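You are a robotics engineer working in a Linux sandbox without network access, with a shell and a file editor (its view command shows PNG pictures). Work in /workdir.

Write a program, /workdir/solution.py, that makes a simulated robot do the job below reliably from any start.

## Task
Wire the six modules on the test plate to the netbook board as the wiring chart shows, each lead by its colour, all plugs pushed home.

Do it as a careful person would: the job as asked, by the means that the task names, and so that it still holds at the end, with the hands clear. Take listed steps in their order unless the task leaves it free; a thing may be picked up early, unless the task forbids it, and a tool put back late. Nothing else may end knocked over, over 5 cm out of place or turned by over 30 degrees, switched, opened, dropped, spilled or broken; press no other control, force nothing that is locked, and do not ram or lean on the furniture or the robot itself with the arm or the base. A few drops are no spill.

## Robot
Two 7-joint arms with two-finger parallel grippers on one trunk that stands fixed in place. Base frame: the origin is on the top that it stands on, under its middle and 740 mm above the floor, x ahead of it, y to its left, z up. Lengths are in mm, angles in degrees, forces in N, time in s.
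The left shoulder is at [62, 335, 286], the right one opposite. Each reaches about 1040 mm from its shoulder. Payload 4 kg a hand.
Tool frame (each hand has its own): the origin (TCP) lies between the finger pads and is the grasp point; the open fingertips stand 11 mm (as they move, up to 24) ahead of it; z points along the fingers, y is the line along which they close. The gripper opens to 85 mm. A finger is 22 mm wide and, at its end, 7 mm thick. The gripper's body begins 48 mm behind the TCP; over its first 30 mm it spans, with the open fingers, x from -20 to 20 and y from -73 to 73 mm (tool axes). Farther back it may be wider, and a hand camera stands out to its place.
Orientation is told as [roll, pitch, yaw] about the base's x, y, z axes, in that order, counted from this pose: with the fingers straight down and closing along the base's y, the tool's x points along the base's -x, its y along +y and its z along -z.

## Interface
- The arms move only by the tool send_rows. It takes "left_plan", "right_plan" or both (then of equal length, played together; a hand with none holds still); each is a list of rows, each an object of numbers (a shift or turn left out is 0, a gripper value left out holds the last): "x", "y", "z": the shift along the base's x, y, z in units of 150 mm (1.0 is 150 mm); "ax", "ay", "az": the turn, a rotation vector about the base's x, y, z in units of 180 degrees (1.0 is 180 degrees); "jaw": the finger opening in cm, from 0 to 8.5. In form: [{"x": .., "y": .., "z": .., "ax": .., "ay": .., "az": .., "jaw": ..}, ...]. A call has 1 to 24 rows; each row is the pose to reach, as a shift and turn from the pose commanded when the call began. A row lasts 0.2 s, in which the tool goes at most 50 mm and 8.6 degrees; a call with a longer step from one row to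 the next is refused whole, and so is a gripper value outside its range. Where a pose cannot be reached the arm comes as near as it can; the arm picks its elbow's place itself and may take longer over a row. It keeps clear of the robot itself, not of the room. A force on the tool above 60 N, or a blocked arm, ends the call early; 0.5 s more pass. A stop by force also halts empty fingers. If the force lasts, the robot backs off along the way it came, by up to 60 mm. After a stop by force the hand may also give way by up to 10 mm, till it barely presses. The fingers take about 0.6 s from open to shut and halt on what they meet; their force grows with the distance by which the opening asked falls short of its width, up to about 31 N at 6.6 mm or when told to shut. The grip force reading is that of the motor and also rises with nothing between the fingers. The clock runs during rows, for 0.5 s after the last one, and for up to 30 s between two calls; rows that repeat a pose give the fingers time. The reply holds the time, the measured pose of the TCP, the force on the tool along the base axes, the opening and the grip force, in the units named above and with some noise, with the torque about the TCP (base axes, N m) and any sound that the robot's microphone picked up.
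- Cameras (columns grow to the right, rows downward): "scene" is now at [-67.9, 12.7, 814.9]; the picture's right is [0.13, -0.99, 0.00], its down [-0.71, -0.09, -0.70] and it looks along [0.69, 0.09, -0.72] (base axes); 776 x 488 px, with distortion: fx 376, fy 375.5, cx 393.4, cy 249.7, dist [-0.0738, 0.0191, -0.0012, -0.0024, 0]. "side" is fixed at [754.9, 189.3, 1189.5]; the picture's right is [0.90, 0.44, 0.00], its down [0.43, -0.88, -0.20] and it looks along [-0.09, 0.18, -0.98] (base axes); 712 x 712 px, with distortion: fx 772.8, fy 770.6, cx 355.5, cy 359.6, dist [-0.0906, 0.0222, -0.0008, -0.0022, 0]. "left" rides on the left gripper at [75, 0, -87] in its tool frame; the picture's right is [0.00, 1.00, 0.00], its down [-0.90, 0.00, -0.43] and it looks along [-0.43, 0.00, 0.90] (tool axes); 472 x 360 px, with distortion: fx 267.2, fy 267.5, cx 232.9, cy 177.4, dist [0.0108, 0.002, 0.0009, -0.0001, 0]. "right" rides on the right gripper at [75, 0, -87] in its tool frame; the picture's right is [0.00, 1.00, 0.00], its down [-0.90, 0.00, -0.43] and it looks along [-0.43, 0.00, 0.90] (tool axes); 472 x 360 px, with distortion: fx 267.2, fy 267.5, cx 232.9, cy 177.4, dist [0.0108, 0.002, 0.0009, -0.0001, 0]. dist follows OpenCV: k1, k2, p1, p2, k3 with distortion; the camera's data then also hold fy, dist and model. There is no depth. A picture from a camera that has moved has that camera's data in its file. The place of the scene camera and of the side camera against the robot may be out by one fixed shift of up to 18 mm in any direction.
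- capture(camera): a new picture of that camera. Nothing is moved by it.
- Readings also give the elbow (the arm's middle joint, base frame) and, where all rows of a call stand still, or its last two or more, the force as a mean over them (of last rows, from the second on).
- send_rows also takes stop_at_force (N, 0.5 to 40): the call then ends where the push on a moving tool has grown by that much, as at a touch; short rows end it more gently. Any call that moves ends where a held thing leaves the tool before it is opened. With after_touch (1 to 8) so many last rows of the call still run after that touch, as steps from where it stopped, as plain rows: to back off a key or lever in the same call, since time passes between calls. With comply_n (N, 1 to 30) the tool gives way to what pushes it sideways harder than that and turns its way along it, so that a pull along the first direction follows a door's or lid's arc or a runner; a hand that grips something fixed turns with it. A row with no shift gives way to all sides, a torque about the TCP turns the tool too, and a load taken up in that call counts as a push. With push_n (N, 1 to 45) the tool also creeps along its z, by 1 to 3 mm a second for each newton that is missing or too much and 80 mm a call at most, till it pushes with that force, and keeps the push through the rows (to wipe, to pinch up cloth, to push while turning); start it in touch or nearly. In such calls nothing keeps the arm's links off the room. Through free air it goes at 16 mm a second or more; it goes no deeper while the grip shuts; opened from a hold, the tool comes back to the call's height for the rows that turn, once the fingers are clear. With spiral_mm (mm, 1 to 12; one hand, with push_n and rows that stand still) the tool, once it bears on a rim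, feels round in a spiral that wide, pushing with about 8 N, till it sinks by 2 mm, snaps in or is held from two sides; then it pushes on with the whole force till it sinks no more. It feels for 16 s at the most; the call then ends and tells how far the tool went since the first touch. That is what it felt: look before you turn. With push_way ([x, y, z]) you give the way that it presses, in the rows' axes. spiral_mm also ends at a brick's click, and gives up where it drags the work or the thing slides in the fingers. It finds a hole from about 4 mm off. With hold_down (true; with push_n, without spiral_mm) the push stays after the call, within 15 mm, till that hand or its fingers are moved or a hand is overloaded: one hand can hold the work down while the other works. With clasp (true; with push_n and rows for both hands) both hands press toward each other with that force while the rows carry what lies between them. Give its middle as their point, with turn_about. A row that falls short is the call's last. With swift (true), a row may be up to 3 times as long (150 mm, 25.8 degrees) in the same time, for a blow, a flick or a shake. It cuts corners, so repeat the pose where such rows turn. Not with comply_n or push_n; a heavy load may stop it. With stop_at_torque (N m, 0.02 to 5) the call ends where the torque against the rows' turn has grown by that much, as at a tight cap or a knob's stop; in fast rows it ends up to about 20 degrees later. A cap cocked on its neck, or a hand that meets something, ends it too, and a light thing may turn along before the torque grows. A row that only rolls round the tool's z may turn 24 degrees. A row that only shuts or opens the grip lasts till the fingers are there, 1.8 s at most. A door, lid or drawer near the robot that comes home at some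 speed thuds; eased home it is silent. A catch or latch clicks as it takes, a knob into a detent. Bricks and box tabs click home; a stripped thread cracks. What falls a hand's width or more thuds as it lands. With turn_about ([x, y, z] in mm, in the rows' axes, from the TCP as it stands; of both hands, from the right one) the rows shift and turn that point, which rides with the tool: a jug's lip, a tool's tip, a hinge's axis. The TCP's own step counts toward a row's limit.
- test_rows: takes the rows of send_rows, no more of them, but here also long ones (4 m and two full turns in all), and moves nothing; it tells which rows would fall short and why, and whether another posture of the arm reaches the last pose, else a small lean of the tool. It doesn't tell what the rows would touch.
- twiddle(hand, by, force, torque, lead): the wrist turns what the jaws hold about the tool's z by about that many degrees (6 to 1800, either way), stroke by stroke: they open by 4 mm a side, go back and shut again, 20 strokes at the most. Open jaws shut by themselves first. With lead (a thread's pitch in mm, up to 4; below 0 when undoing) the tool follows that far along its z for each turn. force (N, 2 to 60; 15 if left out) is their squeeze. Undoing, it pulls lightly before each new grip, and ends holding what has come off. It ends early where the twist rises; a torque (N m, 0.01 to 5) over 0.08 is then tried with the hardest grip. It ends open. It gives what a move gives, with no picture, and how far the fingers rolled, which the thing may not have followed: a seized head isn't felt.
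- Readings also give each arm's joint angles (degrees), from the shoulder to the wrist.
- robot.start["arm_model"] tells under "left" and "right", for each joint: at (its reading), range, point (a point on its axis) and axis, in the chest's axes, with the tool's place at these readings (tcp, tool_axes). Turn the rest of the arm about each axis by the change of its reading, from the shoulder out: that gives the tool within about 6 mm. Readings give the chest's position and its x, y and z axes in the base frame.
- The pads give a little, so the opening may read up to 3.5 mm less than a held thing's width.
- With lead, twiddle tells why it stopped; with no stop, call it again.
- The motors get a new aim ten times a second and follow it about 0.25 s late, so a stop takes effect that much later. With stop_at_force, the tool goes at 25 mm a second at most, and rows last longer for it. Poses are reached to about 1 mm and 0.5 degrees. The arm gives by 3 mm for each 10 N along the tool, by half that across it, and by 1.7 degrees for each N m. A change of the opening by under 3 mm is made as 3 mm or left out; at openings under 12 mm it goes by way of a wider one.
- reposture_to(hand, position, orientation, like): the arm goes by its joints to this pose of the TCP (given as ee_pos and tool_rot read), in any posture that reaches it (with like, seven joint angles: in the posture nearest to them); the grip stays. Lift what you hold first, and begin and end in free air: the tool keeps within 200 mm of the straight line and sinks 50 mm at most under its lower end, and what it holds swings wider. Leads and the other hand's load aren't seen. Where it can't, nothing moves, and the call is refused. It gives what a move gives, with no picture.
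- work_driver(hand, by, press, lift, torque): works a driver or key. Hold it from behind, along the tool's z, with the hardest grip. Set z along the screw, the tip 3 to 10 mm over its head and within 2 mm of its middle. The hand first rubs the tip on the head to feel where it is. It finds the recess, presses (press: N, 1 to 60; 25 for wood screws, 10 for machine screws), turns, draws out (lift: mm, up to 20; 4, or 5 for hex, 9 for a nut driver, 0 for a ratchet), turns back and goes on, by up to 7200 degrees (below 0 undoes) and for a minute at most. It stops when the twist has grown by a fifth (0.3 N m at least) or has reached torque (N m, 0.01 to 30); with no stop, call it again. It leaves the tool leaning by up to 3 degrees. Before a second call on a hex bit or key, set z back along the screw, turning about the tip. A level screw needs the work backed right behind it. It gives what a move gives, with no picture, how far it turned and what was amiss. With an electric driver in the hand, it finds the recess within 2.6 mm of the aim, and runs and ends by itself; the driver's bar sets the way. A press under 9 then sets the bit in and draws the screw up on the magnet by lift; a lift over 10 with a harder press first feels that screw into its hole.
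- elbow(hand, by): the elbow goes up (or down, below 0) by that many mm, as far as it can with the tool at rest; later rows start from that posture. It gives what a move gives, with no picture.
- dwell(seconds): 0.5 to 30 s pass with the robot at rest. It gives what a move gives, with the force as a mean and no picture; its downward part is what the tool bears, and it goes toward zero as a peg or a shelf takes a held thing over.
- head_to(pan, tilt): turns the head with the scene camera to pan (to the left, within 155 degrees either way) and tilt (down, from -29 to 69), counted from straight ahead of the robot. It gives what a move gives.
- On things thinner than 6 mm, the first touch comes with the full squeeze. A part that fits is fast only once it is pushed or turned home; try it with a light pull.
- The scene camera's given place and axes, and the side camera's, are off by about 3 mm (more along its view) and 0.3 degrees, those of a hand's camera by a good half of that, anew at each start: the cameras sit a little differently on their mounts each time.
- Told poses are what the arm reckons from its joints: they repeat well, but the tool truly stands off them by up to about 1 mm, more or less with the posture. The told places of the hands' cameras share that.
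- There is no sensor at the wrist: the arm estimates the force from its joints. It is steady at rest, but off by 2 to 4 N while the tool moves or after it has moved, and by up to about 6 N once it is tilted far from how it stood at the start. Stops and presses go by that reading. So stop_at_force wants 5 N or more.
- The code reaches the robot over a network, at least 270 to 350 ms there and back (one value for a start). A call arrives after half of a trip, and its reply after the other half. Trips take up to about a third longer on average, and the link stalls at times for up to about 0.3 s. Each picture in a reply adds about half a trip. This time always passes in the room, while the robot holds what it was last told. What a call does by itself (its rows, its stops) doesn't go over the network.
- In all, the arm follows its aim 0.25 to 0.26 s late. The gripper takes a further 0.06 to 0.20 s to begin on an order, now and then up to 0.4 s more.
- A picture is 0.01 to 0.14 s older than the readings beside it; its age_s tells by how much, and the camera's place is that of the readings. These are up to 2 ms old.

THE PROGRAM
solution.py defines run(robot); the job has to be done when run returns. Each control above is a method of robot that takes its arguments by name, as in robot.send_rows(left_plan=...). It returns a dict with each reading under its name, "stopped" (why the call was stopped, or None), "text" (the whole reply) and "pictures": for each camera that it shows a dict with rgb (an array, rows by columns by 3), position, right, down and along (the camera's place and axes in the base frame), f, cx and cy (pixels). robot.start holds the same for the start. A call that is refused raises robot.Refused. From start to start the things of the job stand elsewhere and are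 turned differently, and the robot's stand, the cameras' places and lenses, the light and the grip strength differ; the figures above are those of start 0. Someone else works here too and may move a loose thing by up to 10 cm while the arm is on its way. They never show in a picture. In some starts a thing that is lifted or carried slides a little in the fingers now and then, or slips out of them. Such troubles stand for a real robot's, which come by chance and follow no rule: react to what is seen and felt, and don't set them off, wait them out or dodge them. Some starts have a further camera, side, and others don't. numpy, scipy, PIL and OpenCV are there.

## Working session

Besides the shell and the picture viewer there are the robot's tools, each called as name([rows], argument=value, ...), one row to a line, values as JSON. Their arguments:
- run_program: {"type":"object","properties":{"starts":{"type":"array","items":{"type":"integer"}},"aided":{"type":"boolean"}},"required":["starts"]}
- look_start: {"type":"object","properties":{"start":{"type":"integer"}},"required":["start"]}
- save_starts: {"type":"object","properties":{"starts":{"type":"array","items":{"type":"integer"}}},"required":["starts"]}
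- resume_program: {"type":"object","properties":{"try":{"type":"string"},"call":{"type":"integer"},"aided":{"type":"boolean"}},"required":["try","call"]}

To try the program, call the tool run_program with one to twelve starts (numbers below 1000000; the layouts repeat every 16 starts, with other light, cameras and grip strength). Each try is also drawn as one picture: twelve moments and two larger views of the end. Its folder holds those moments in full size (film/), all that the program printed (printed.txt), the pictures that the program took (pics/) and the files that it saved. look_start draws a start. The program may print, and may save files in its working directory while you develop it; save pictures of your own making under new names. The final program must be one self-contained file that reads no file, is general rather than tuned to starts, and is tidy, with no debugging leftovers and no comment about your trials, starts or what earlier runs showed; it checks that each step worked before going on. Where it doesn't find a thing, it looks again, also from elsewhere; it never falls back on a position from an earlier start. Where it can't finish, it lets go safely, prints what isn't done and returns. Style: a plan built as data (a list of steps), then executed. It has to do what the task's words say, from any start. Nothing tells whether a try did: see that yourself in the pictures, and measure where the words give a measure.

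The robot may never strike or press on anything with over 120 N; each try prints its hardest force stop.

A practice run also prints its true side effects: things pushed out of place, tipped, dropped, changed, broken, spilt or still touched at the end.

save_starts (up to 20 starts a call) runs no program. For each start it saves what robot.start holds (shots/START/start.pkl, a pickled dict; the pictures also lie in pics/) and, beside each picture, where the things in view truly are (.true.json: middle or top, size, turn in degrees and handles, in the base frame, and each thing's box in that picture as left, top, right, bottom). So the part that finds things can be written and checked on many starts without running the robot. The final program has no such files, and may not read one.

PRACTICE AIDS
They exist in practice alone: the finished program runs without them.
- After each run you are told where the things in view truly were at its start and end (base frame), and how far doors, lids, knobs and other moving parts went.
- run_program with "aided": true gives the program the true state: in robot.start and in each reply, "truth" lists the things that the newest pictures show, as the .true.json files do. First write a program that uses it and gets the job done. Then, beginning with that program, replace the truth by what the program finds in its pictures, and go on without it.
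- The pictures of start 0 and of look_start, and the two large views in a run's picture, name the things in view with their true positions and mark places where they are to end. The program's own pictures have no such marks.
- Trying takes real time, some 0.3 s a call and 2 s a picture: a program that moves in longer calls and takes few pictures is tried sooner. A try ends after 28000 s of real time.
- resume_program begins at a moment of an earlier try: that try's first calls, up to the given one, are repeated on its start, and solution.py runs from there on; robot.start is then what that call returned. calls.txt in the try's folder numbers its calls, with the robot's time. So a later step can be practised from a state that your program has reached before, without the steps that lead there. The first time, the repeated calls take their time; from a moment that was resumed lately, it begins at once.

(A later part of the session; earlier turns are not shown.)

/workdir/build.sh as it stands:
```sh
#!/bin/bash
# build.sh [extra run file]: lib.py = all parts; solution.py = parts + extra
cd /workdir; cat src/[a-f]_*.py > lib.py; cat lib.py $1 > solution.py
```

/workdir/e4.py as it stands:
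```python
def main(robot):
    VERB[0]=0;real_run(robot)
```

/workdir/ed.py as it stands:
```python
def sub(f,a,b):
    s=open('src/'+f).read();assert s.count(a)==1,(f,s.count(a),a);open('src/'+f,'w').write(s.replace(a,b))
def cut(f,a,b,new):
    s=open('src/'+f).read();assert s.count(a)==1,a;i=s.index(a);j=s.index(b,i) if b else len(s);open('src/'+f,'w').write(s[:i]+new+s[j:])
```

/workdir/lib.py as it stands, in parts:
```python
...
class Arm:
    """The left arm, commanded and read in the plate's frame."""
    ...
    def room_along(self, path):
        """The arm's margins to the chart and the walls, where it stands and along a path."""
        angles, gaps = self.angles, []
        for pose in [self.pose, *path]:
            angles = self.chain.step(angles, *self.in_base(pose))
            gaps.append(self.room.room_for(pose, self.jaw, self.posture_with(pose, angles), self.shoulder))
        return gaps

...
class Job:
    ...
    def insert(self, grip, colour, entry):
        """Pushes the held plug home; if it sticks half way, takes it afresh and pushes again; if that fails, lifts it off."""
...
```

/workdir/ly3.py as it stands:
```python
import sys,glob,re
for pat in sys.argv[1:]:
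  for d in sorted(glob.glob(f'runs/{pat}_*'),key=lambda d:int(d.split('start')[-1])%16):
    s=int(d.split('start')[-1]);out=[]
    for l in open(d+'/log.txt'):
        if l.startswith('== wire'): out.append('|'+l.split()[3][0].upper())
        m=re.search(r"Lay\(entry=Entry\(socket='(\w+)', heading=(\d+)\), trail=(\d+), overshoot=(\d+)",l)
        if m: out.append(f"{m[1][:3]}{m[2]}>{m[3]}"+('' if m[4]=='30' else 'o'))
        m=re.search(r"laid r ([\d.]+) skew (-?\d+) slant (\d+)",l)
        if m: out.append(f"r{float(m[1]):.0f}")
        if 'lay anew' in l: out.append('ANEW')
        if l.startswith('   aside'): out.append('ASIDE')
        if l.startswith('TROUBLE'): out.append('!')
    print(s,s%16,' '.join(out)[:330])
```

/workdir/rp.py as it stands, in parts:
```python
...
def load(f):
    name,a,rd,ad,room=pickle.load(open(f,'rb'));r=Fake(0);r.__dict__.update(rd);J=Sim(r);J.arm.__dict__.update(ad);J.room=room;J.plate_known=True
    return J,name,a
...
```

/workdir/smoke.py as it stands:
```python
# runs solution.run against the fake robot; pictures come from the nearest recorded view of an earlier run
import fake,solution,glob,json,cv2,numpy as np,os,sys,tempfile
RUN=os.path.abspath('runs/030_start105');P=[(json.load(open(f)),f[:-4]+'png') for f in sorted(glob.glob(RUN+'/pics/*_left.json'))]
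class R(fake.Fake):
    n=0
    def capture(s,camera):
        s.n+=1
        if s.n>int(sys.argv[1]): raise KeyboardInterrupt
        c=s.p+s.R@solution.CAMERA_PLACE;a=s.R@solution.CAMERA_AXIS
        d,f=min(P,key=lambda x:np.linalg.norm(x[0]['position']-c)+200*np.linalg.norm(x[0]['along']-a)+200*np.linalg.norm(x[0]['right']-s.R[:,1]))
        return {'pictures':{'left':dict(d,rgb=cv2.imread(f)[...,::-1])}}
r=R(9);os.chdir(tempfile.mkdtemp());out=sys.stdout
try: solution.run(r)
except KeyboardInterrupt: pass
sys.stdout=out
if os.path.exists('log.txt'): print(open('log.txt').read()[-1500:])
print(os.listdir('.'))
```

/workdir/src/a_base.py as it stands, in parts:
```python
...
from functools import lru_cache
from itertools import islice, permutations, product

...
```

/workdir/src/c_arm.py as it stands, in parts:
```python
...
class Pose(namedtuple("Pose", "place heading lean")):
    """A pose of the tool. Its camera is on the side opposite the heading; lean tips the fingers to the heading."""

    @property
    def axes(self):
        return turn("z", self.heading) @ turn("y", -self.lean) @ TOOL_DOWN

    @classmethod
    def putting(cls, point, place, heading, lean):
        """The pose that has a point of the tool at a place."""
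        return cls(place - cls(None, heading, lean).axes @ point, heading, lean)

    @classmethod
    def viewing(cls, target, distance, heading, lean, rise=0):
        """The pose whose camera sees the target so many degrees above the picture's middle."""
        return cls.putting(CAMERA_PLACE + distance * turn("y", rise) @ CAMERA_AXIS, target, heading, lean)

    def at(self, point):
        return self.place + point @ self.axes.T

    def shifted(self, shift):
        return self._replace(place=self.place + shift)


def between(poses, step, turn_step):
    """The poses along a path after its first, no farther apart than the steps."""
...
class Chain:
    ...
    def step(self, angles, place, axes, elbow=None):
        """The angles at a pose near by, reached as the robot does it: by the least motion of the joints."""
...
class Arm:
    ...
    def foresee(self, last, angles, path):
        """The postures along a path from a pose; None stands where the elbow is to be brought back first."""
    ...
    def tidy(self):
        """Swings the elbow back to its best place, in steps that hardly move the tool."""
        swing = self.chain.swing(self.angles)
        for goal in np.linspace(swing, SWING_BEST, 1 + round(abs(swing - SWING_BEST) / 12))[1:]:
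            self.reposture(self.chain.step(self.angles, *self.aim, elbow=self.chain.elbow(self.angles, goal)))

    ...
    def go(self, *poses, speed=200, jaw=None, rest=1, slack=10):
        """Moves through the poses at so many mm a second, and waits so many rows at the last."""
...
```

```bash
sleep 570; cat /tmp/sa.txt /tmp/sb.txt | cut -c1-260
```

```text
10 FAIL Trouble('the arm would meet the chart or a wall') guard:699 < go:706 < go:8 < steer:652 chart [-68. 198.  -1.] == green   carry to [-300. -161.  305.] 270
8 ok 475s cpu 229 ['bwogry', 'bwogry'] 
0 ok 459s cpu 180 ['bwogry'] 
1 ok 469s cpu 179 ['obwgry'] 
2 ok 462s cpu 176 ['obwgry'] 
3 ok 475s cpu 194 ['obwgry'] 
7 ok 485s cpu 185 ['bwogry'] 
9 ok 480s cpu 197 ['bwogry'] 
11 ok 478s cpu 173 ['bwogry'] 
13 ok 469s cpu 171 ['bwogry'] 
14 ok 470s cpu 180 ['bwogry'] 
15 ok 478s cpu 189 ['bwogry'] 
```

```bash
cd /workdir; grep -v "dev " /tmp/sim10.txt | tail -12 | cut -c1-200; ls -t /tmp/nw_* | head -3; cat rp.py; cat charts.py; sed -n 645,656p lib.py
```

```text
   insert Entry(socket='TOUCHPAD', heading=270) t 77.4 gap 85
== white
   carry to [ 118. -103.  220.] 270
   insert Entry(socket='D', heading=270) t 123.0 gap 85
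   insert Entry(socket='CAMERA', heading=270) t 157.6 gap 85
== orange
   carry to [196. -94. 219.] 270
   insert Entry(socket='DRIVE', heading=270) t 199.2 gap 85
   insert Entry(socket='F', heading=270) t 235.6 gap 85
== green
   aside Pose(place=array([-300.        ,   89.38777606,   29.60018777]), heading=270, lean=-25)
   carry to [-300. -161.  305.] 270
/tmp/nw_carry_0_10_267.pkl
/tmp/nw_carry_0_12_170.pkl
/tmp/nw_bring_over_0_14_214.pkl
from sim import *
import glob
def load(f):
    name,a,rd,ad,room=pickle.load(open(f,'rb'));r=Fake(0);r.__dict__.update(rd);J=Sim(r);J.arm.__dict__.update(ad);J.room=room;J.plate_known=True
    return J,name,a
if __name__=='__main__':
  for f in sys.argv[1:] or sorted(glob.glob('/tmp/nw_*')):
    J,name,a=load(f);t=time.time();q0=np.degrees(J.arm.angles).round();T=J.robot.t
    try: getattr(Job,name)(J,*a);res='ok'
    except Trouble as e: res=str(e)
    print(f,res,round(time.time()-t),'s',round(J.robot.t-T),q0,np.degrees(J.arm.angles).round())
CHARTS={4:(90,238,-2.5),7:(38,245,9.5),8:(-79,237,11),9:(73,238,2),10:(-70,196,-1),11:(65,199,-4),12:(104,244,14),13:(18,247,13.3),14:(-103,206,-2),0:(74.5,256,4),2:(10,262,-7.5),3:(-86,255,-8),5:(-22,207,-5.5),6:(-71,231,8),15:(-33,243,4.5)}
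        """Moves through the poses, and stops on the way where the elbow would stray."""
        leg, path = [], between([self.pose, *poses], speed / 5.01, min(speed / 23, 7.9))
        for pose, posture in list(self.foresee(self.pose, self.angles, path)):
            if posture:
                leg.append(pose)
                continue
            if leg:
                self.go(*leg, speed=speed, jaw=jaw)
            self.tidy()
            leg = []
        self.go(*leg, speed=speed, jaw=jaw)
```

```bash
cd /workdir; cat > /tmp/q.py <<'EOF'
import sys;sys.path.insert(0,'/workdir')
from rp import *
J,name,a=load('/tmp/nw_carry_0_10_267.pkl');J.arm.room=J.room
arm=J.arm
print(arm.pose,np.degrees(arm.angles).round(),arm.room_along([]),a[0])
g=Arm.guard
def guard(s,path):
    gaps=s.room_along(path);print('guard',np.round(gaps).astype(int)[:40],path[-1]);g(s,path)
Arm.guard=guard
st=Arm.steer
def steer(s,poses,*a,**k):
    print('steer',*[(p.place.round(),round(p.heading),round(p.lean)) for p in poses]);st(s,poses,*a,**k)
Arm.steer=steer
try: getattr(Job,name)(J,*a)
except Trouble as e: print(e)
EOF
OMP_NUM_THREADS=1 python3 /tmp/q.py 2>&1 | grep -v dev | cut -c1-330; grep -n "10" ly3.py | head -3; python3 - <<'EOF'
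import pickle,numpy as np
L=pickle.load(open('/workdir/layouts.pkl','rb'))
for c,v in L[10].items(): print(c,np.round(v))
EOF
```

```text
Pose(place=array([-296.61931436,    4.11796448,   77.60018777]), heading=np.float64(80.69583714835385), lean=np.float64(-25.0)) [ 36.  31.  38. 138. -93.  37. 137.] [np.float64(83.71601413058843)] [ -1.33587858 109.99188801  -0.        ]
   carry to [-300. -161.  305.] 270
steer (array([-298.,  114.,  340.]), 81, -20) (array([-270., -145.,  325.]), 270, -12) (array([-300., -161.,  305.]), 270, -12)
guard [84 86 88 90] Pose(place=array([-297.02007793,   37.11553088,  156.32013144]), heading=np.float64(80.69583714835385), lean=np.float64(-23.5))
guard [95 97] Pose(place=array([-297.15366579,   48.11471968,  182.56011266]), heading=np.float64(80.69583714835385), lean=np.float64(-23.0))
guard [ 97  90  29  -5 -31 -51 -67 -58 -48] Pose(place=array([-296.09151341,   96.86579556,  339.        ]), heading=np.float64(93.31611467179692), lean=np.float64(-19.5))
the arm would meet the chart or a wall
red [[319. -22.   2.]
 [259. 235.   2.]]
orange [[-237. -117.    5.]
 [-251.  145.    5.]]
yellow [[-193. -114.    6.]
 [-218.  149.    6.]]
green [[-298.  -21.    6.]
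 [-301.  247.    6.]]
blue [[ 225. -115.    5.]
 [ 225.  147.    5.]]
white [[ 263. -152.    5.]
 [ 268.  111.    5.]]
```

```bash
cd /workdir; cat /tmp/sa.txt | tail -2 | cut -c1-200; cat > /tmp/p.py <<'EOF'
from ed import *
cut('c_arm.py','        leg, path = [], between([self.pose, *poses], speed / 5.01','    @property\n    def actual','''        def steady():
            return len(list(takewhile(lambda step: step[1], self.foresee(self.pose, self.angles, path))))

        path = list(between([self.pose, *poses], speed / 5.01, min(speed / 23, 7.9)))
        while path:
            if not steady():
                self.tidy()
            count = max(steady(), 1)
            self.go(*path[:count], speed=speed, jaw=jaw)
            del path[:count]

''')
sub('a_base.py','islice, permutations, product','islice, permutations, product, takewhile')
EOF
python3 /tmp/p.py; ./build.sh /dev/null; sed -i 's/^    gaps=s.room_along(path);print(/    gaps=s.room_along(path);print(np.degrees(s.angles).round(),/' /tmp/q.py; OMP_NUM_THREADS=1 python3 /tmp/q.py 2>&1 | grep -v dev | cut -c1-250 | sed 's/np.float64//g'; cat fake.py
```

```text
4 ok 460s cpu 195 ['obwgry'] 
5 ok 478s cpu 179 ['bwogry'] 
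Pose(place=array([-296.61931436,    4.11796448,   77.60018777]), heading=(80.69583714835385), lean=(-25.0)) [ 36.  31.  38. 138. -93.  37. 137.] [(83.71601413058843)] [ -1.33587858 109.99188801  -0.        ]
   carry to [-300. -161.  305.] 270
steer (array([-298.,  114.,  340.]), 81, -20) (array([-270., -145.,  325.]), 270, -12) (array([-300., -161.,  305.]), 270, -12)
[ 36.  31.  38. 138. -93.  37. 137.] guard [84 86 88 90] Pose(place=array([-297.02007793,   37.11553088,  156.32013144]), heading=(80.69583714835385), lean=(-23.5))
[ 59.  19.  69. 136. -63.  43. 111.] guard [95 97] Pose(place=array([-297.15366579,   48.11471968,  182.56011266]), heading=(80.69583714835385), lean=(-23.0))
[ 67.  12.  75. 135. -51.  42. 100.] guard [97 90] Pose(place=array([-297.28725365,   59.11390848,  208.80009388]), heading=(80.69583714835385), lean=(-22.5))
[ 86.  15. 100. 133. -48.  52.  99.] guard [108 115 120 122 124 124 129 129] Pose(place=array([-296.09151341,   96.86579556,  339.        ]), heading=(93.31611467179692), lean=(-19.5))
[136.  18. 153. 116. -26.  71.  66.] guard [ 89  91  93  96 100 105 111 118 126] Pose(place=array([-288.6367953 ,   27.88956781,  335.        ]), heading=(143.79722476556924), lean=(-17.5))
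[131.  13. 120. 108.  -6.  62. -19.] guard [ 92  96 102 111 119 119 118 117 116] Pose(place=array([-281.18207718,  -41.08665993,  331.        ]), heading=(194.27833485934153), lean=(-15.5))
[ 71.  20.  53.  87.  -1.  78. -79.] guard [102 102 102 101 100  99  98  97  95  93  91  89] Pose(place=array([-270.93183976, -135.92897308,  325.5       ]), heading=(263.68986123827847), lean=(-12.75))
[  40.   41.   30.   48.  -12.  106. -146.] guard [83 82 83 84] Pose(place=array([-300.        , -160.61222394,  304.60018777]), heading=(270.0), lean=(-12.5))
[  42.   44.   30.   46.  -15.  105. -155.] guard [84 84] Pose(place=array([-300.        , -160.61222394,  304.60018777]), heading=(270.0), lean=(-12.5))
# offline kinematic stand-in for route tests
from lib import *
import pickle
class Fake:
    class Refused(Exception): pass
    def __init__(s,n):
        s.start=pickle.load(open(f'shots/{n}/start.pkl','rb'));s.c=Chain(s.start);s.q=np.radians(s.start['left_joint angles']);s.t=0
        a=Rotation.from_euler('xyz',s.start['left_tool_rot'],degrees=True)
        s.p=np.array(s.start['left_ee_pos'],float);s.R=a.as_matrix()@TOOL_DOWN;s.log=[]
    def test_rows(s,**k): return {'text':'ok'}
    def rep(s):
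        P=s.c.forward(s.q)[2]
        return {'left_ee_pos':s.p,'left_tool_rot':Rotation.from_matrix(s.R@TOOL_DOWN).as_euler('xyz',degrees=True),'left_joint angles':np.degrees(s.q),'left_elbow':P[3],'stopped':None,'text':'','clock':round(s.t,1),'left_wrist_force':[0,0,0],'left_finger_gap':85}
    def send_rows(s,left_plan,**k):
        p0,R0=s.p,s.R
        for r in left_plan:
            s.p=p0+150*np.array([r['x'],r['y'],r['z']]);s.R=Rotation.from_rotvec(180*np.array([r['ax'],r['ay'],r['az']]),degrees=True).as_matrix()@R0
            s.q=s.c.step(s.c.step(s.q,s.p,s.R),s.p,s.R);s.log.append((s.q,s.c.forward(s.q)[2][3]));s.t+=.2
        s.t+=.8
        return s.rep()
    def elbow(s,**k):
        for i in range(200):
            tcp,tool,P,A=s.c.forward(s.q);J=np.hstack([np.cross(A,tcp-P)/300,A]).T;n=np.linalg.svd(J)[2][-1]
            g=np.cross(A[:3],P[3]-P[:3])[:,2]@n[:3];s.q=s.c.step(s.q+n*np.clip(g*.001,-.02,.02),s.p,s.R)
        return s.rep()
    def reposture_to(s,like,**k):
        print('      dev',norm(s.c.forward((s.q+np.radians(like))/2)[0]-s.c.forward(s.q)[0]).round(),'at z',s.p[2].round());s.q=np.radians(like);return s.rep()
```

```bash
cd /workdir; cat dev.py e4.py > /tmp/run.py; ./build.sh /tmp/run.py; OMP_NUM_THREADS=1 python3 smoke.py 17 | grep -v dev | tail -12 | cut -c1-200; rm -rf src_038; cp -r src src_038; rm -f trouble_*.pkl
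```

```text
[ 71.5 239.5   2. ]
FRAME [623.43 393.55  -0.13] [ 0.15  0.1  45.02] [-1.97 -0.36  3.   -0.09  0.15  0.18]
== look the bench over 25.8
== wire the blue lead 32.6
   fit 2 blue [255.3 176.3   3.5] [64.3  3.2 -2.1] 0.046
   fit 2 blue [254.9 175.9   4.7] [ 69.6 -18.3 121. ] 0.126
   grip at [255. 176.   4.] h 234 slant 32 jaw 35 t 44.4
Trying to wire the blue lead: the plug is not in the fingers
TROUBLE 51.0 check_hold < close_on < grasp < h < first_end < wire [246. 163.  23.] 234 -58 gap 85
   fit 1 blue [-87.8 -69.8  14. ] [-177.8    2.5   91.5] 0.452

['log.txt', 'trouble_51.pkl']
```

run_program(starts=[500,501,502,503,504,505,506,507,508,509,510,511], aided=false)

```text
start 500: the program ran to its end; ended at 1188 s after 531 calls; force stops 0; side effects: none; picture: runs/038_start500/film.png
truly, at the start (base frame, mm): white lead middle [829.0, 557.0, 2.0]; white plug middle [925.0, 467.0, 5.0], turned 47.0 degrees; white plug middle [733.0, 646.0, 5.0], turned 47.0 degrees; green lead middle [366.0, 258.0, 2.0]; green plug middle [455.0, 158.0, 6.0], turned 41.0 degrees; green plug middle [276.0, 358.0, 6.0], turned 42.0 degrees; blue lead middle [735.0, 569.0, 2.0]; blue plug middle [848.0, 503.0, 5.0], turned 60.0 degrees; blue plug middle [621.0, 635.0, 5.0], turned 60.0 degrees; yellow lead middle [467.0, 276.0, 2.0]; yellow plug middle [544.0, 169.0, 6.0], turned 36.0 degrees; yellow plug middle [390.0, 382.0, 6.0], turned 36.0 degrees; orange lead middle [407.0, 183.0, 3.0]; orange plug middle [485.0, 77.0, 5.0], turned 42.0 degrees; orange plug middle [339.0, 295.0, 6.0], turned 32.0 degrees; red lead middle [845.0, 639.0, 2.0]
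truly, at the end (base frame, mm): white lead middle [583.0, 393.0, 73.0]; white plug middle [503.0, 374.0, 38.0], turned 45.0 degrees; white plug middle [647.0, 416.0, 38.0], turned 45.0 degrees; green lead middle [602.0, 320.0, 53.0]; green plug middle [554.0, 323.0, 35.0], turned -45.0 degrees; green plug middle [643.0, 330.0, 37.0], turned -15.0 degrees; blue lead middle [586.0, 309.0, 64.0]; blue plug middle [602.0, 371.0, 38.0], turned 45.0 degrees; blue plug middle [605.0, 272.0, 38.0], turned 45.0 degrees; yellow lead middle [601.0, 448.0, 80.0]; yellow plug middle [561.0, 412.0, 38.0], turned 105.0 degrees; yellow plug middle [644.0, 515.0, 38.0], turned 75.0 degrees; orange lead middle [704.0, 399.0, 59.0]; orange plug middle [688.0, 376.0, 38.0], turned -135.0 degrees; orange plug middle [695.0, 464.0, 38.0], turned 45.0 degrees; red lead middle [677.0, 441.0, 78.0]
END 12

start 501: the program ran to its end; ended at 1242 s after 552 calls; force stops 0; side effects: none; picture: runs/038_start501/film.png
truly, at the start (base frame, mm): white lead middle [836.0, 573.0, 2.0]; white plug middle [929.0, 479.0, 5.0], turned 45.0 degrees; white plug middle [743.0, 666.0, 5.0], turned 45.0 degrees; green lead middle [340.0, 259.0, 2.0]; green plug middle [447.0, 178.0, 6.0], turned 53.0 degrees; green plug middle [233.0, 339.0, 6.0], turned 53.0 degrees; blue lead middle [748.0, 598.0, 2.0]; blue plug middle [826.0, 492.0, 5.0], turned 37.0 degrees; blue plug middle [669.0, 703.0, 5.0], turned 37.0 degrees; yellow lead middle [468.0, 255.0, 2.0]; yellow plug middle [562.0, 162.0, 6.0], turned 45.0 degrees; yellow plug middle [374.0, 347.0, 6.0], turned 45.0 degrees; orange lead middle [431.0, 217.0, 2.0]; orange plug middle [529.0, 129.0, 5.0], turned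 48.0 degrees; orange plug middle [333.0, 305.0, 5.0], turned 48.0 degrees; red lead middle [785.0, 656.0, 2.0]
truly, at the end (base frame, mm): white lead middle [581.0, 374.0, 80.0]; white plug middle [647.0, 416.0, 38.0], turned -136.0 degrees; white plug middle [503.0, 374.0, 38.0], turned 46.0 degrees; green lead middle [600.0, 318.0, 54.0]; green plug middle [554.0, 323.0, 36.0], turned -45.0 degrees; green plug middle [643.0, 330.0, 35.0], turned -15.0 degrees; blue lead middle [610.0, 311.0, 51.0]; blue plug middle [602.0, 371.0, 38.0], turned -136.0 degrees; blue plug middle [605.0, 272.0, 38.0], turned 45.0 degrees; yellow lead middle [600.0, 449.0, 78.0]; yellow plug middle [561.0, 413.0, 38.0], turned 105.0 degrees; yellow plug middle [644.0, 516.0, 37.0], turned 75.0 degrees; orange lead middle [696.0, 400.0, 57.0]; orange plug middle [688.0, 376.0, 38.0], turned -135.0 degrees; orange plug middle [695.0, 465.0, 38.0], turned 44.0 degrees; red lead middle [679.0, 442.0, 77.0]
END 12

start 502: the program ran to its end; ended at 1163 s after 538 calls; force stops 0; side effects: none; picture: runs/038_start502/film.png
truly, at the start (base frame, mm): white lead middle [797.0, 629.0, 2.0]; white plug middle [879.0, 526.0, 5.0], turned 39.0 degrees; white plug middle [714.0, 731.0, 5.0], turned 39.0 degrees; green lead middle [396.0, 159.0, 2.0]; green plug middle [485.0, 58.0, 6.0], turned 42.0 degrees; green plug middle [307.0, 259.0, 6.0], turned 42.0 degrees; blue lead middle [706.0, 618.0, 2.0]; blue plug middle [815.0, 544.0, 5.0], turned 56.0 degrees; blue plug middle [597.0, 691.0, 5.0], turned 56.0 degrees; yellow lead middle [495.0, 232.0, 2.0]; yellow plug middle [596.0, 148.0, 6.0], turned 50.0 degrees; yellow plug middle [394.0, 316.0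, 6.0], turned 50.0 degrees; orange lead middle [458.0, 197.0, 2.0]; orange plug middle [550.0, 103.0, 5.0], turned 45.0 degrees; orange plug middle [366.0, 290.0, 5.0], turned 44.0 degrees; red lead middle [841.0, 649.0, 2.0]
truly, at the end (base frame, mm): white lead middle [582.0, 372.0, 74.0]; white plug middle [647.0, 416.0, 38.0], turned -135.0 degrees; white plug middle [503.0, 374.0, 38.0], turned 45.0 degrees; green lead middle [617.0, 326.0, 59.0]; green plug middle [643.0, 330.0, 37.0], turned 15.0 degrees; green plug middle [554.0, 323.0, 36.0], turned 0.0 degrees; blue lead middle [595.0, 305.0, 58.0]; blue plug middle [602.0, 371.0, 38.0], turned 46.0 degrees; blue plug middle [605.0, 272.0, 38.0], turned 45.0 degrees; yellow lead middle [601.0, 448.0, 79.0]; yellow plug middle [561.0, 412.0, 37.0], turned 104.0 degrees; yellow plug middle [644.0, 515.0, 37.0], turned 75.0 degrees; orange lead middle [696.0, 399.0, 58.0]; orange plug middle [688.0, 375.0, 38.0], turned -136.0 degrees; orange plug middle [695.0, 464.0, 38.0], turned 44.0 degrees; red lead middle [677.0, 441.0, 78.0]
END 12

start 503: the program ran to its end; ended at 1345 s after 605 calls; force stops 0; side effects: none; picture: runs/038_start503/film.png
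truly, at the start (base frame, mm): white lead middle [853.0, 573.0, 2.0]; white plug middle [968.0, 509.0, 5.0], turned 61.0 degrees; white plug middle [738.0, 637.0, 5.0], turned 61.0 degrees; green lead middle [348.0, 227.0, 2.0]; green plug middle [427.0, 118.0, 6.0], turned 36.0 degrees; green plug middle [269.0, 335.0, 6.0], turned 36.0 degrees; blue lead middle [758.0, 577.0, 2.0]; blue plug middle [839.0, 473.0, 5.0], turned 38.0 degrees; blue plug middle [677.0, 680.0, 5.0], turned 38.0 degrees; yellow lead middle [497.0, 234.0, 2.0]; yellow plug middle [586.0, 137.0, 6.0], turned 43.0 degrees; yellow plug middle [408.0, 331.0, 6.0], turned 43.0 degrees; orange lead middle [423.0, 257.0, 2.0]; orange plug middle [509.0, 157.0, 5.0], turned 41.0 degrees; orange plug middle [337.0, 356.0, 5.0], turned 41.0 degrees; red lead middle [813.0, 672.0, 2.0]
truly, at the end (base frame, mm): white lead middle [582.0, 374.0, 79.0]; white plug middle [647.0, 416.0, 38.0], turned -136.0 degrees; white plug middle [503.0, 374.0, 38.0], turned 46.0 degrees; green lead middle [584.0, 307.0, 84.0]; green plug middle [643.0, 330.0, 35.0], turned 15.0 degrees; green plug middle [554.0, 323.0, 36.0], turned -30.0 degrees; blue lead middle [609.0, 306.0, 57.0]; blue plug middle [602.0, 371.0, 38.0], turned -136.0 degrees; blue plug middle [605.0, 272.0, 38.0], turned 45.0 degrees; yellow lead middle [602.0, 447.0, 79.0]; yellow plug middle [561.0, 412.0, 38.0], turned 105.0 degrees; yellow plug middle [644.0, 516.0, 37.0], turned 75.0 degrees; orange lead middle [696.0, 399.0, 58.0]; orange plug middle [688.0, 376.0, 38.0], turned -135.0 degrees; orange plug middle [695.0, 465.0, 38.0], turned 45.0 degrees; red lead middle [677.0, 442.0, 76.0]
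END 12 1073:it found no way there; nothing moved

start 504: the program ran to its end; ended at 1371 s after 566 calls; force stops 0; side effects: none; picture: runs/038_start504/film.png
truly, at the start (base frame, mm): white lead middle [741.0, 607.0, 2.0]; white plug middle [853.0, 537.0, 5.0], turned 63.0 degrees; white plug middle [639.0, 689.0, 5.0], turned 50.0 degrees; green lead middle [393.0, 158.0, 2.0]; green plug middle [464.0, 44.0, 6.0], turned 32.0 degrees; green plug middle [321.0, 271.0, 6.0], turned 32.0 degrees; blue lead middle [773.0, 559.0, 3.0]; blue plug middle [882.0, 485.0, 5.0], turned 61.0 degrees; blue plug middle [674.0, 645.0, 6.0], turned 45.0 degrees; yellow lead middle [483.0, 254.0, 2.0]; yellow plug middle [569.0, 155.0, 6.0], turned 41.0 degrees; yellow plug middle [395.0, 353.0, 6.0], turned 41.0 degrees; orange lead middle [433.0, 186.0, 2.0]; orange plug middle [504.0, 76.0, 5.0], turned 33.0 degrees; orange plug middle [360.0, 296.0, 5.0], turned 33.0 degrees; red lead middle [765.0, 663.0, 2.0]
truly, at the end (base frame, mm): white lead middle [581.0, 378.0, 87.0]; white plug middle [647.0, 417.0, 38.0], turned -136.0 degrees; white plug middle [503.0, 374.0, 38.0], turned 46.0 degrees; green lead middle [586.0, 306.0, 81.0]; green plug middle [643.0, 330.0, 36.0], turned 15.0 degrees; green plug middle [554.0, 323.0, 35.0], turned -30.0 degrees; blue lead middle [595.0, 333.0, 78.0]; blue plug middle [602.0, 372.0, 38.0], turned 45.0 degrees; blue plug middle [604.0, 273.0, 38.0], turned 45.0 degrees; yellow lead middle [612.0, 446.0, 72.0]; yellow plug middle [644.0, 515.0, 38.0], turned -91.0 degrees; yellow plug middle [561.0, 413.0, 38.0], turned -75.0 degrees; orange lead middle [696.0, 400.0, 57.0]; orange plug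 middle [688.0, 375.0, 38.0], turned -135.0 degrees; orange plug middle [695.0, 464.0, 38.0], turned 45.0 degrees; red lead middle [673.0, 438.0, 70.0]
END 12 208:no clear way | 264:no clear way

start 505: the program ran to its end; ended at 1224 s after 556 calls; force stops 0; side effects: none; picture: runs/038_start505/film.png
truly, at the start (base frame, mm): white lead middle [817.0, 570.0, 2.0]; white plug middle [907.0, 475.0, 5.0], turned 44.0 degrees; white plug middle [719.0, 659.0, 5.0], turned 50.0 degrees; green lead middle [393.0, 270.0, 2.0]; green plug middle [500.0, 190.0, 6.0], turned 52.0 degrees; green plug middle [289.0, 354.0, 6.0], turned 47.0 degrees; blue lead middle [749.0, 596.0, 2.0]; blue plug middle [848.0, 511.0, 5.0], turned 54.0 degrees; blue plug middle [678.0, 703.0, 5.0], turned 20.0 degrees; yellow lead middle [499.0, 224.0, 2.0]; yellow plug middle [588.0, 127.0, 6.0], turned 42.0 degrees; yellow plug middle [410.0, 321.0, 6.0], turned 42.0 degrees; orange lead middle [445.0, 193.0, 3.0]; orange plug middle [522.0, 87.0, 5.0], turned 36.0 degrees; orange plug middle [372.0, 303.0, 5.0], turned 31.0 degrees; red lead middle [866.0, 622.0, 2.0]
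truly, at the end (base frame, mm): white lead middle [559.0, 382.0, 61.0]; white plug middle [646.0, 416.0, 38.0], turned -135.0 degrees; white plug middle [503.0, 374.0, 38.0], turned -135.0 degrees; green lead middle [587.0, 305.0, 77.0]; green plug middle [643.0, 330.0, 36.0], turned 15.0 degrees; green plug middle [554.0, 323.0, 35.0], turned -30.0 degrees; blue lead middle [596.0, 305.0, 60.0]; blue plug middle [605.0, 272.0, 38.0], turned -135.0 degrees; blue plug middle [602.0, 371.0, 38.0], turned -134.0 degrees; yellow lead middle [600.0, 450.0, 78.0]; yellow plug middle [644.0, 516.0, 37.0], turned -106.0 degrees; yellow plug middle [561.0, 412.0, 37.0], turned -75.0 degrees; orange lead middle [695.0, 400.0, 58.0]; orange plug middle [695.0, 465.0, 38.0], turned -135.0 degrees; orange plug middle [688.0, 375.0, 38.0], turned 45.0 degrees; red lead middle [677.0, 442.0, 77.0]
END 12

start 506: the program ran to its end; ended at 1542 s after 725 calls; force stops 0; side effects: none; picture: runs/038_start506/film.png
truly, at the start (base frame, mm): white lead middle [827.0, 568.0, 2.0]; white plug middle [918.0, 473.0, 5.0], turned 44.0 degrees; white plug middle [735.0, 662.0, 5.0], turned 44.0 degrees; green lead middle [333.0, 262.0, 2.0]; green plug middle [429.0, 168.0, 6.0], turned 46.0 degrees; green plug middle [237.0, 355.0, 6.0], turned 46.0 degrees; blue lead middle [772.0, 565.0, 2.0]; blue plug middle [865.0, 472.0, 5.0], turned 45.0 degrees; blue plug middle [679.0, 657.0, 5.0], turned 45.0 degrees; yellow lead middle [467.0, 261.0, 2.0]; yellow plug middle [569.0, 177.0, 6.0], turned 51.0 degrees; yellow plug middle [365.0, 345.0, 6.0], turned 51.0 degrees; orange lead middle [443.0, 232.0, 2.0]; orange plug middle [540.0, 144.0, 5.0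], turned 48.0 degrees; orange plug middle [345.0, 319.0, 5.0], turned 48.0 degrees; red lead middle [753.0, 674.0, 2.0]
truly, at the end (base frame, mm): white lead middle [558.0, 382.0, 60.0]; white plug middle [503.0, 374.0, 38.0], turned 45.0 degrees; white plug middle [646.0, 416.0, 38.0], turned 45.0 degrees; green lead middle [601.0, 313.0, 61.0]; green plug middle [554.0, 323.0, 35.0], turned -180.0 degrees; green plug middle [643.0, 330.0, 36.0], turned -165.0 degrees; blue lead middle [608.0, 305.0, 58.0]; blue plug middle [602.0, 371.0, 38.0], turned -135.0 degrees; blue plug middle [604.0, 273.0, 38.0], turned 45.0 degrees; yellow lead middle [601.0, 448.0, 79.0]; yellow plug middle [561.0, 412.0, 39.0], turned 105.0 degrees; yellow plug middle [644.0, 515.0, 38.0], turned 75.0 degrees; orange lead middle [695.0, 400.0, 58.0]; orange plug middle [688.0, 375.0, 38.0], turned -135.0 degrees; orange plug middle [695.0, 465.0, 38.0], turned 45.0 degrees; red lead middle [677.0, 442.0, 78.0]
END 12 299:stopped in row 6 (left hand): the held t | 486:the plug does not go home | 905:the hand has no room

start 507: the program ran to its end; ended at 1299 s after 591 calls; force stops 0; side effects: none; picture: runs/038_start507/film.png
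truly, at the start (base frame, mm): white lead middle [821.0, 557.0, 2.0]; white plug middle [913.0, 463.0, 5.0], turned 45.0 degrees; white plug middle [729.0, 651.0, 5.0], turned 45.0 degrees; green lead middle [388.0, 273.0, 2.0]; green plug middle [463.0, 162.0, 6.0], turned 34.0 degrees; green plug middle [312.0, 384.0, 6.0], turned 34.0 degrees; blue lead middle [766.0, 550.0, 2.0]; blue plug middle [859.0, 457.0, 5.0], turned 45.0 degrees; blue plug middle [673.0, 642.0, 5.0], turned 45.0 degrees; yellow lead middle [454.0, 289.0, 2.0]; yellow plug middle [546.0, 195.0, 6.0], turned 45.0 degrees; yellow plug middle [361.0, 382.0, 6.0], turned 44.0 degrees; orange lead middle [460.0, 209.0, 2.0]; orange plug middle [543.0, 106.0, 5.0], turned 39.0 degrees; orange plug middle [377.0, 310.0, 5.0], turned 39.0 degrees; red lead middle [827.0, 600.0, 2.0]
truly, at the end (base frame, mm): white lead middle [574.0, 385.0, 77.0]; white plug middle [647.0, 417.0, 38.0], turned -136.0 degrees; white plug middle [503.0, 374.0, 39.0], turned 44.0 degrees; green lead middle [616.0, 325.0, 58.0]; green plug middle [643.0, 330.0, 37.0], turned 16.0 degrees; green plug middle [554.0, 323.0, 35.0], turned 1.0 degrees; blue lead middle [597.0, 304.0, 62.0]; blue plug middle [602.0, 371.0, 38.0], turned 46.0 degrees; blue plug middle [605.0, 272.0, 38.0], turned 45.0 degrees; yellow lead middle [631.0, 449.0, 73.0]; yellow plug middle [561.0, 412.0, 38.0], turned 105.0 degrees; yellow plug middle [644.0, 515.0, 38.0], turned 74.0 degrees; orange lead middle [686.0, 409.0, 60.0]; orange plug middle [695.0, 465.0, 38.0], turned -136.0 degrees; orange plug middle [688.0, 376.0, 38.0], turned 45.0 degrees; red lead middle [678.0, 442.0, 71.0]
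END 12 326:the hand has no room | 350:the hand has no room | 433:the free end had to be laid out anew

start 508: the program ran to its end; ended at 1265 s after 559 calls; force stops 0; side effects: none; picture: runs/038_start508/film.png
truly, at the start (base frame, mm): white lead middle [815.0, 584.0, 2.0]; white plug middle [915.0, 497.0, 5.0], turned 49.0 degrees; white plug middle [716.0, 670.0, 5.0], turned 49.0 degrees; green lead middle [382.0, 192.0, 2.0]; green plug middle [489.0, 111.0, 6.0], turned 53.0 degrees; green plug middle [275.0, 272.0, 6.0], turned 53.0 degrees; blue lead middle [770.0, 552.0, 2.0]; blue plug middle [856.0, 453.0, 5.0], turned 41.0 degrees; blue plug middle [684.0, 652.0, 5.0], turned 41.0 degrees; yellow lead middle [390.0, 312.0, 2.0]; yellow plug middle [499.0, 237.0, 6.0], turned 55.0 degrees; yellow plug middle [282.0, 387.0, 6.0], turned 55.0 degrees; orange lead middle [492.0, 218.0, 2.0]; orange plug middle [609.0, 158.0, 5.0], turned 63.0 degrees; orange plug middle [375.0, 277.0, 5.0], turned 63.0 degrees; red lead middle [863.0, 627.0, 2.0]
truly, at the end (base frame, mm): white lead middle [580.0, 374.0, 74.0]; white plug middle [647.0, 416.0, 39.0], turned -135.0 degrees; white plug middle [503.0, 374.0, 38.0], turned 45.0 degrees; green lead middle [608.0, 334.0, 58.0]; green plug middle [643.0, 330.0, 35.0], turned 15.0 degrees; green plug middle [554.0, 323.0, 35.0], turned 1.0 degrees; blue lead middle [602.0, 313.0, 53.0]; blue plug middle [602.0, 371.0, 38.0], turned 46.0 degrees; blue plug middle [605.0, 272.0, 38.0], turned 45.0 degrees; yellow lead middle [600.0, 449.0, 78.0]; yellow plug middle [561.0, 412.0, 37.0], turned 105.0 degrees; yellow plug middle [644.0, 515.0, 37.0], turned 75.0 degrees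; orange lead middle [697.0, 399.0, 58.0]; orange plug middle [695.0, 464.0, 38.0], turned -136.0 degrees; orange plug middle [688.0, 376.0, 38.0], turned 45.0 degrees; red lead middle [679.0, 442.0, 77.0]
END 12 866:the arm leant on something

start 509: the program ran to its end; ended at 1177 s after 550 calls; force stops 0; side effects: none; picture: runs/038_start509/film.png
truly, at the start (base frame, mm): white lead middle [797.0, 620.0, 2.0]; white plug middle [872.0, 511.0, 5.0], turned 35.0 degrees; white plug middle [723.0, 728.0, 5.0], turned 35.0 degrees; green lead middle [337.0, 238.0, 2.0]; green plug middle [436.0, 148.0, 6.0], turned 48.0 degrees; green plug middle [238.0, 328.0, 6.0], turned 48.0 degrees; blue lead middle [708.0, 638.0, 2.0]; blue plug middle [779.0, 527.0, 5.0], turned 33.0 degrees; blue plug middle [636.0, 748.0, 5.0], turned 33.0 degrees; yellow lead middle [399.0, 270.0, 2.0]; yellow plug middle [513.0, 203.0, 6.0], turned 60.0 degrees; yellow plug middle [285.0, 337.0, 6.0], turned 60.0 degrees; orange lead middle [419.0, 208.0, 2.0]; orange plug middle [528.0, 134.0, 5.0], turned 56.0 degrees; orange plug middle [310.0, 282.0, 5.0], turned 56.0 degrees; red lead middle [766.0, 691.0, 2.0]
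truly, at the end (base frame, mm): white lead middle [583.0, 374.0, 72.0]; white plug middle [647.0, 417.0, 38.0], turned -135.0 degrees; white plug middle [503.0, 374.0, 38.0], turned 46.0 degrees; green lead middle [609.0, 336.0, 59.0]; green plug middle [643.0, 330.0, 35.0], turned 15.0 degrees; green plug middle [554.0, 323.0, 35.0], turned 1.0 degrees; blue lead middle [597.0, 303.0, 57.0]; blue plug middle [604.0, 272.0, 38.0], turned -135.0 degrees; blue plug middle [602.0, 371.0, 38.0], turned -134.0 degrees; yellow lead middle [595.0, 449.0, 68.0]; yellow plug middle [561.0, 412.0, 37.0], turned 105.0 degrees; yellow plug middle [644.0, 515.0, 38.0], turned 74.0 degrees; orange lead middle [696.0, 400.0, 58.0]; orange plug middle [695.0, 465.0, 38.0], turned -136.0 degrees; orange plug middle [688.0, 376.0, 38.0], turned 45.0 degrees; red lead middle [677.0, 441.0, 78.0]
END 12

start 510: the program ran to its end; ended at 1122 s after 515 calls; force stops 0; side effects: none; picture: runs/038_start510/film.png
truly, at the start (base frame, mm): white lead middle [812.0, 572.0, 2.0]; white plug middle [908.0, 482.0, 5.0], turned 47.0 degrees; white plug middle [715.0, 662.0, 5.0], turned 47.0 degrees; green lead middle [405.0, 165.0, 2.0]; green plug middle [508.0, 79.0, 6.0], turned 50.0 degrees; green plug middle [302.0, 251.0, 6.0], turned 50.0 degrees; blue lead middle [690.0, 640.0, 2.0]; blue plug middle [795.0, 560.0, 5.0], turned 53.0 degrees; blue plug middle [585.0, 720.0, 5.0], turned 53.0 degrees; yellow lead middle [471.0, 253.0, 2.0]; yellow plug middle [569.0, 166.0, 6.0], turned 49.0 degrees; yellow plug middle [372.0, 340.0, 6.0], turned 48.0 degrees; orange lead middle [454.0, 196.0, 2.0]; orange plug middle [539.0, 96.0, 5.0], turned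 41.0 degrees; orange plug middle [368.0, 296.0, 5.0], turned 41.0 degrees; red lead middle [797.0, 663.0, 2.0]
truly, at the end (base frame, mm): white lead middle [584.0, 377.0, 81.0]; white plug middle [647.0, 416.0, 38.0], turned -135.0 degrees; white plug middle [503.0, 374.0, 38.0], turned 46.0 degrees; green lead middle [598.0, 308.0, 66.0]; green plug middle [643.0, 330.0, 36.0], turned 15.0 degrees; green plug middle [554.0, 323.0, 35.0], turned -15.0 degrees; blue lead middle [610.0, 309.0, 52.0]; blue plug middle [605.0, 272.0, 38.0], turned -136.0 degrees; blue plug middle [602.0, 371.0, 38.0], turned 44.0 degrees; yellow lead middle [601.0, 448.0, 79.0]; yellow plug middle [561.0, 412.0, 38.0], turned 105.0 degrees; yellow plug middle [644.0, 515.0, 37.0], turned 75.0 degrees; orange lead middle [696.0, 400.0, 58.0]; orange plug middle [688.0, 375.0, 38.0], turned -136.0 degrees; orange plug middle [695.0, 465.0, 38.0], turned 44.0 degrees; red lead middle [674.0, 437.0, 73.0]
END 12

start 511: the program ran to its end; ended at 1174 s after 551 calls; force stops 0; side effects: none; picture: runs/038_start511/film.png
truly, at the start (base frame, mm): white lead middle [800.0, 583.0, 2.0]; white plug middle [884.0, 482.0, 5.0], turned 37.0 degrees; white plug middle [721.0, 687.0, 5.0], turned 32.0 degrees; green lead middle [387.0, 228.0, 2.0]; green plug middle [482.0, 134.0, 6.0], turned 42.0 degrees; green plug middle [289.0, 319.0, 6.0], turned 44.0 degrees; blue lead middle [737.0, 544.0, 2.0]; blue plug middle [840.0, 462.0, 5.0], turned 52.0 degrees; blue plug middle [633.0, 625.0, 5.0], turned 52.0 degrees; yellow lead middle [447.0, 280.0, 2.0]; yellow plug middle [527.0, 176.0, 6.0], turned 38.0 degrees; yellow plug middle [366.0, 383.0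, 6.0], turned 38.0 degrees; orange lead middle [429.0, 182.0, 4.0]; orange plug middle [509.0, 78.0, 5.0], turned 39.0 degrees; orange plug middle [350.0, 287.0, 5.0], turned 37.0 degrees; red lead middle [801.0, 636.0, 3.0]
truly, at the end (base frame, mm): white lead middle [580.0, 374.0, 76.0]; white plug middle [647.0, 416.0, 38.0], turned -135.0 degrees; white plug middle [503.0, 374.0, 38.0], turned 47.0 degrees; green lead middle [593.0, 306.0, 71.0]; green plug middle [643.0, 330.0, 36.0], turned 15.0 degrees; green plug middle [554.0, 323.0, 35.0], turned 1.0 degrees; blue lead middle [624.0, 312.0, 60.0]; blue plug middle [604.0, 272.0, 38.0], turned -135.0 degrees; blue plug middle [602.0, 371.0, 38.0], turned 45.0 degrees; yellow lead middle [595.0, 447.0, 67.0]; yellow plug middle [561.0, 412.0, 39.0], turned 105.0 degrees; yellow plug middle [644.0, 515.0, 38.0], turned 75.0 degrees; orange lead middle [696.0, 399.0, 58.0]; orange plug middle [695.0, 464.0, 38.0], turned -136.0 degrees; orange plug middle [688.0, 376.0, 38.0], turned 45.0 degrees; red lead middle [680.0, 444.0, 76.0]
END 12
```

```bash
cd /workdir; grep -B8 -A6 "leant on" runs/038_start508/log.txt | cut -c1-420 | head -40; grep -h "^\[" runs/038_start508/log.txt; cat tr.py
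```

```text
   push 13.0 [ 1. -0. 16.] [-101.    -1.1] True True
   fit 2 green [-272.   -82.3    7.4] [-174.2    1.9   -0.3] 0.087
   grip at [-272.  -82.    6.] h 6 slant 50 jaw 25 t 745.9
   insert Entry(socket='E', heading=60) t 769.3 gap 11.3
   push 14.3 [ 0. -0. 16.] [-31.  -56.4] True True
== wire the red lead 797.8
   fit 2 red [ 330.3 -130.1    6.3] [-91.5  -1.3   5.8] 0.068
   grip at [ 330. -130.    6.] h 118 slant 32 jaw 37 t 845.5
t=866.0 [ 323.  -116.7   31.5] h118 l-58 e[0. 0. 0.] f[-0.  2. -0.] g37.5 q567[-43  26  90] sw-29  the left upper arm leant on something, up to 18 N
Trying to wire the red lead: the arm leant on something
TROUBLE 866.0 halt < go < go < grasp < h < first_end [ 323. -117.   32.] 118 -58 gap 37.5
t=867.2 [ 323.3 -116.3   31.4] h118 l-58 e[0. 0. 0.] f[-0.  2. -0.] g37.5 q567[-43  26  90] sw-29  the left upper arm leant on something, up to 18 N
t=869.3 [305.8 -85.4  78. ] h118 l-58 e[0. 0. 0.] f[ 0. -0. -2.] g37.5 q567[-43  23  91] sw-30  the left upper arm leant on something, up to 18 N
   fit 2 red [ 330.4 -130.2    5.4] [-90.2   4.1   6.4] 0.072
   grip at [ 330. -130.    6.] h 120 slant 32 jaw 37 t 921.0
   carry to [208.   5. 222.] 30
   insert Entry(socket='CHARGER', heading=30) t 984.5 gap 10.8
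   push 8.6 [ 1. -1. 19.] [100.6 -71.6] True True
   fit 2 red [265.8  32.4   6.4] [40.3 -3.1 -7.1] 0.047
[103.   242.5   14.75]
import sys,pickle,glob,numpy as np
from lib import *
np.set_printoptions(suppress=True)
for a in sys.argv[1:]:
    r,t=a.split(':');d=pickle.load(open(glob.glob(f'runs/{r}*/trouble_{t}.pkl')[0],'rb'));rp=d['reply'];fr=Frame(*d['frame'])
    print(a,np.round(d['pose'][0]),np.round(d['pose'][1:]),'f',(np.array(rp['left_wrist_force'])@fr.axes).round(),'m',rp['left_moment'],'q',np.round(rp['left_joint angles']),'elbow',fr.inside(rp['left_elbow'],np.eye(3))[0].round(),'chart',d['room']['chart'].round(),'seated',d['room']['seated'])
    print('    ',[l[:150] for l in rp['text'].split('\n') if not l.startswith(('left_','right_','clock','chest','head ','left joints','right joints'))])
```

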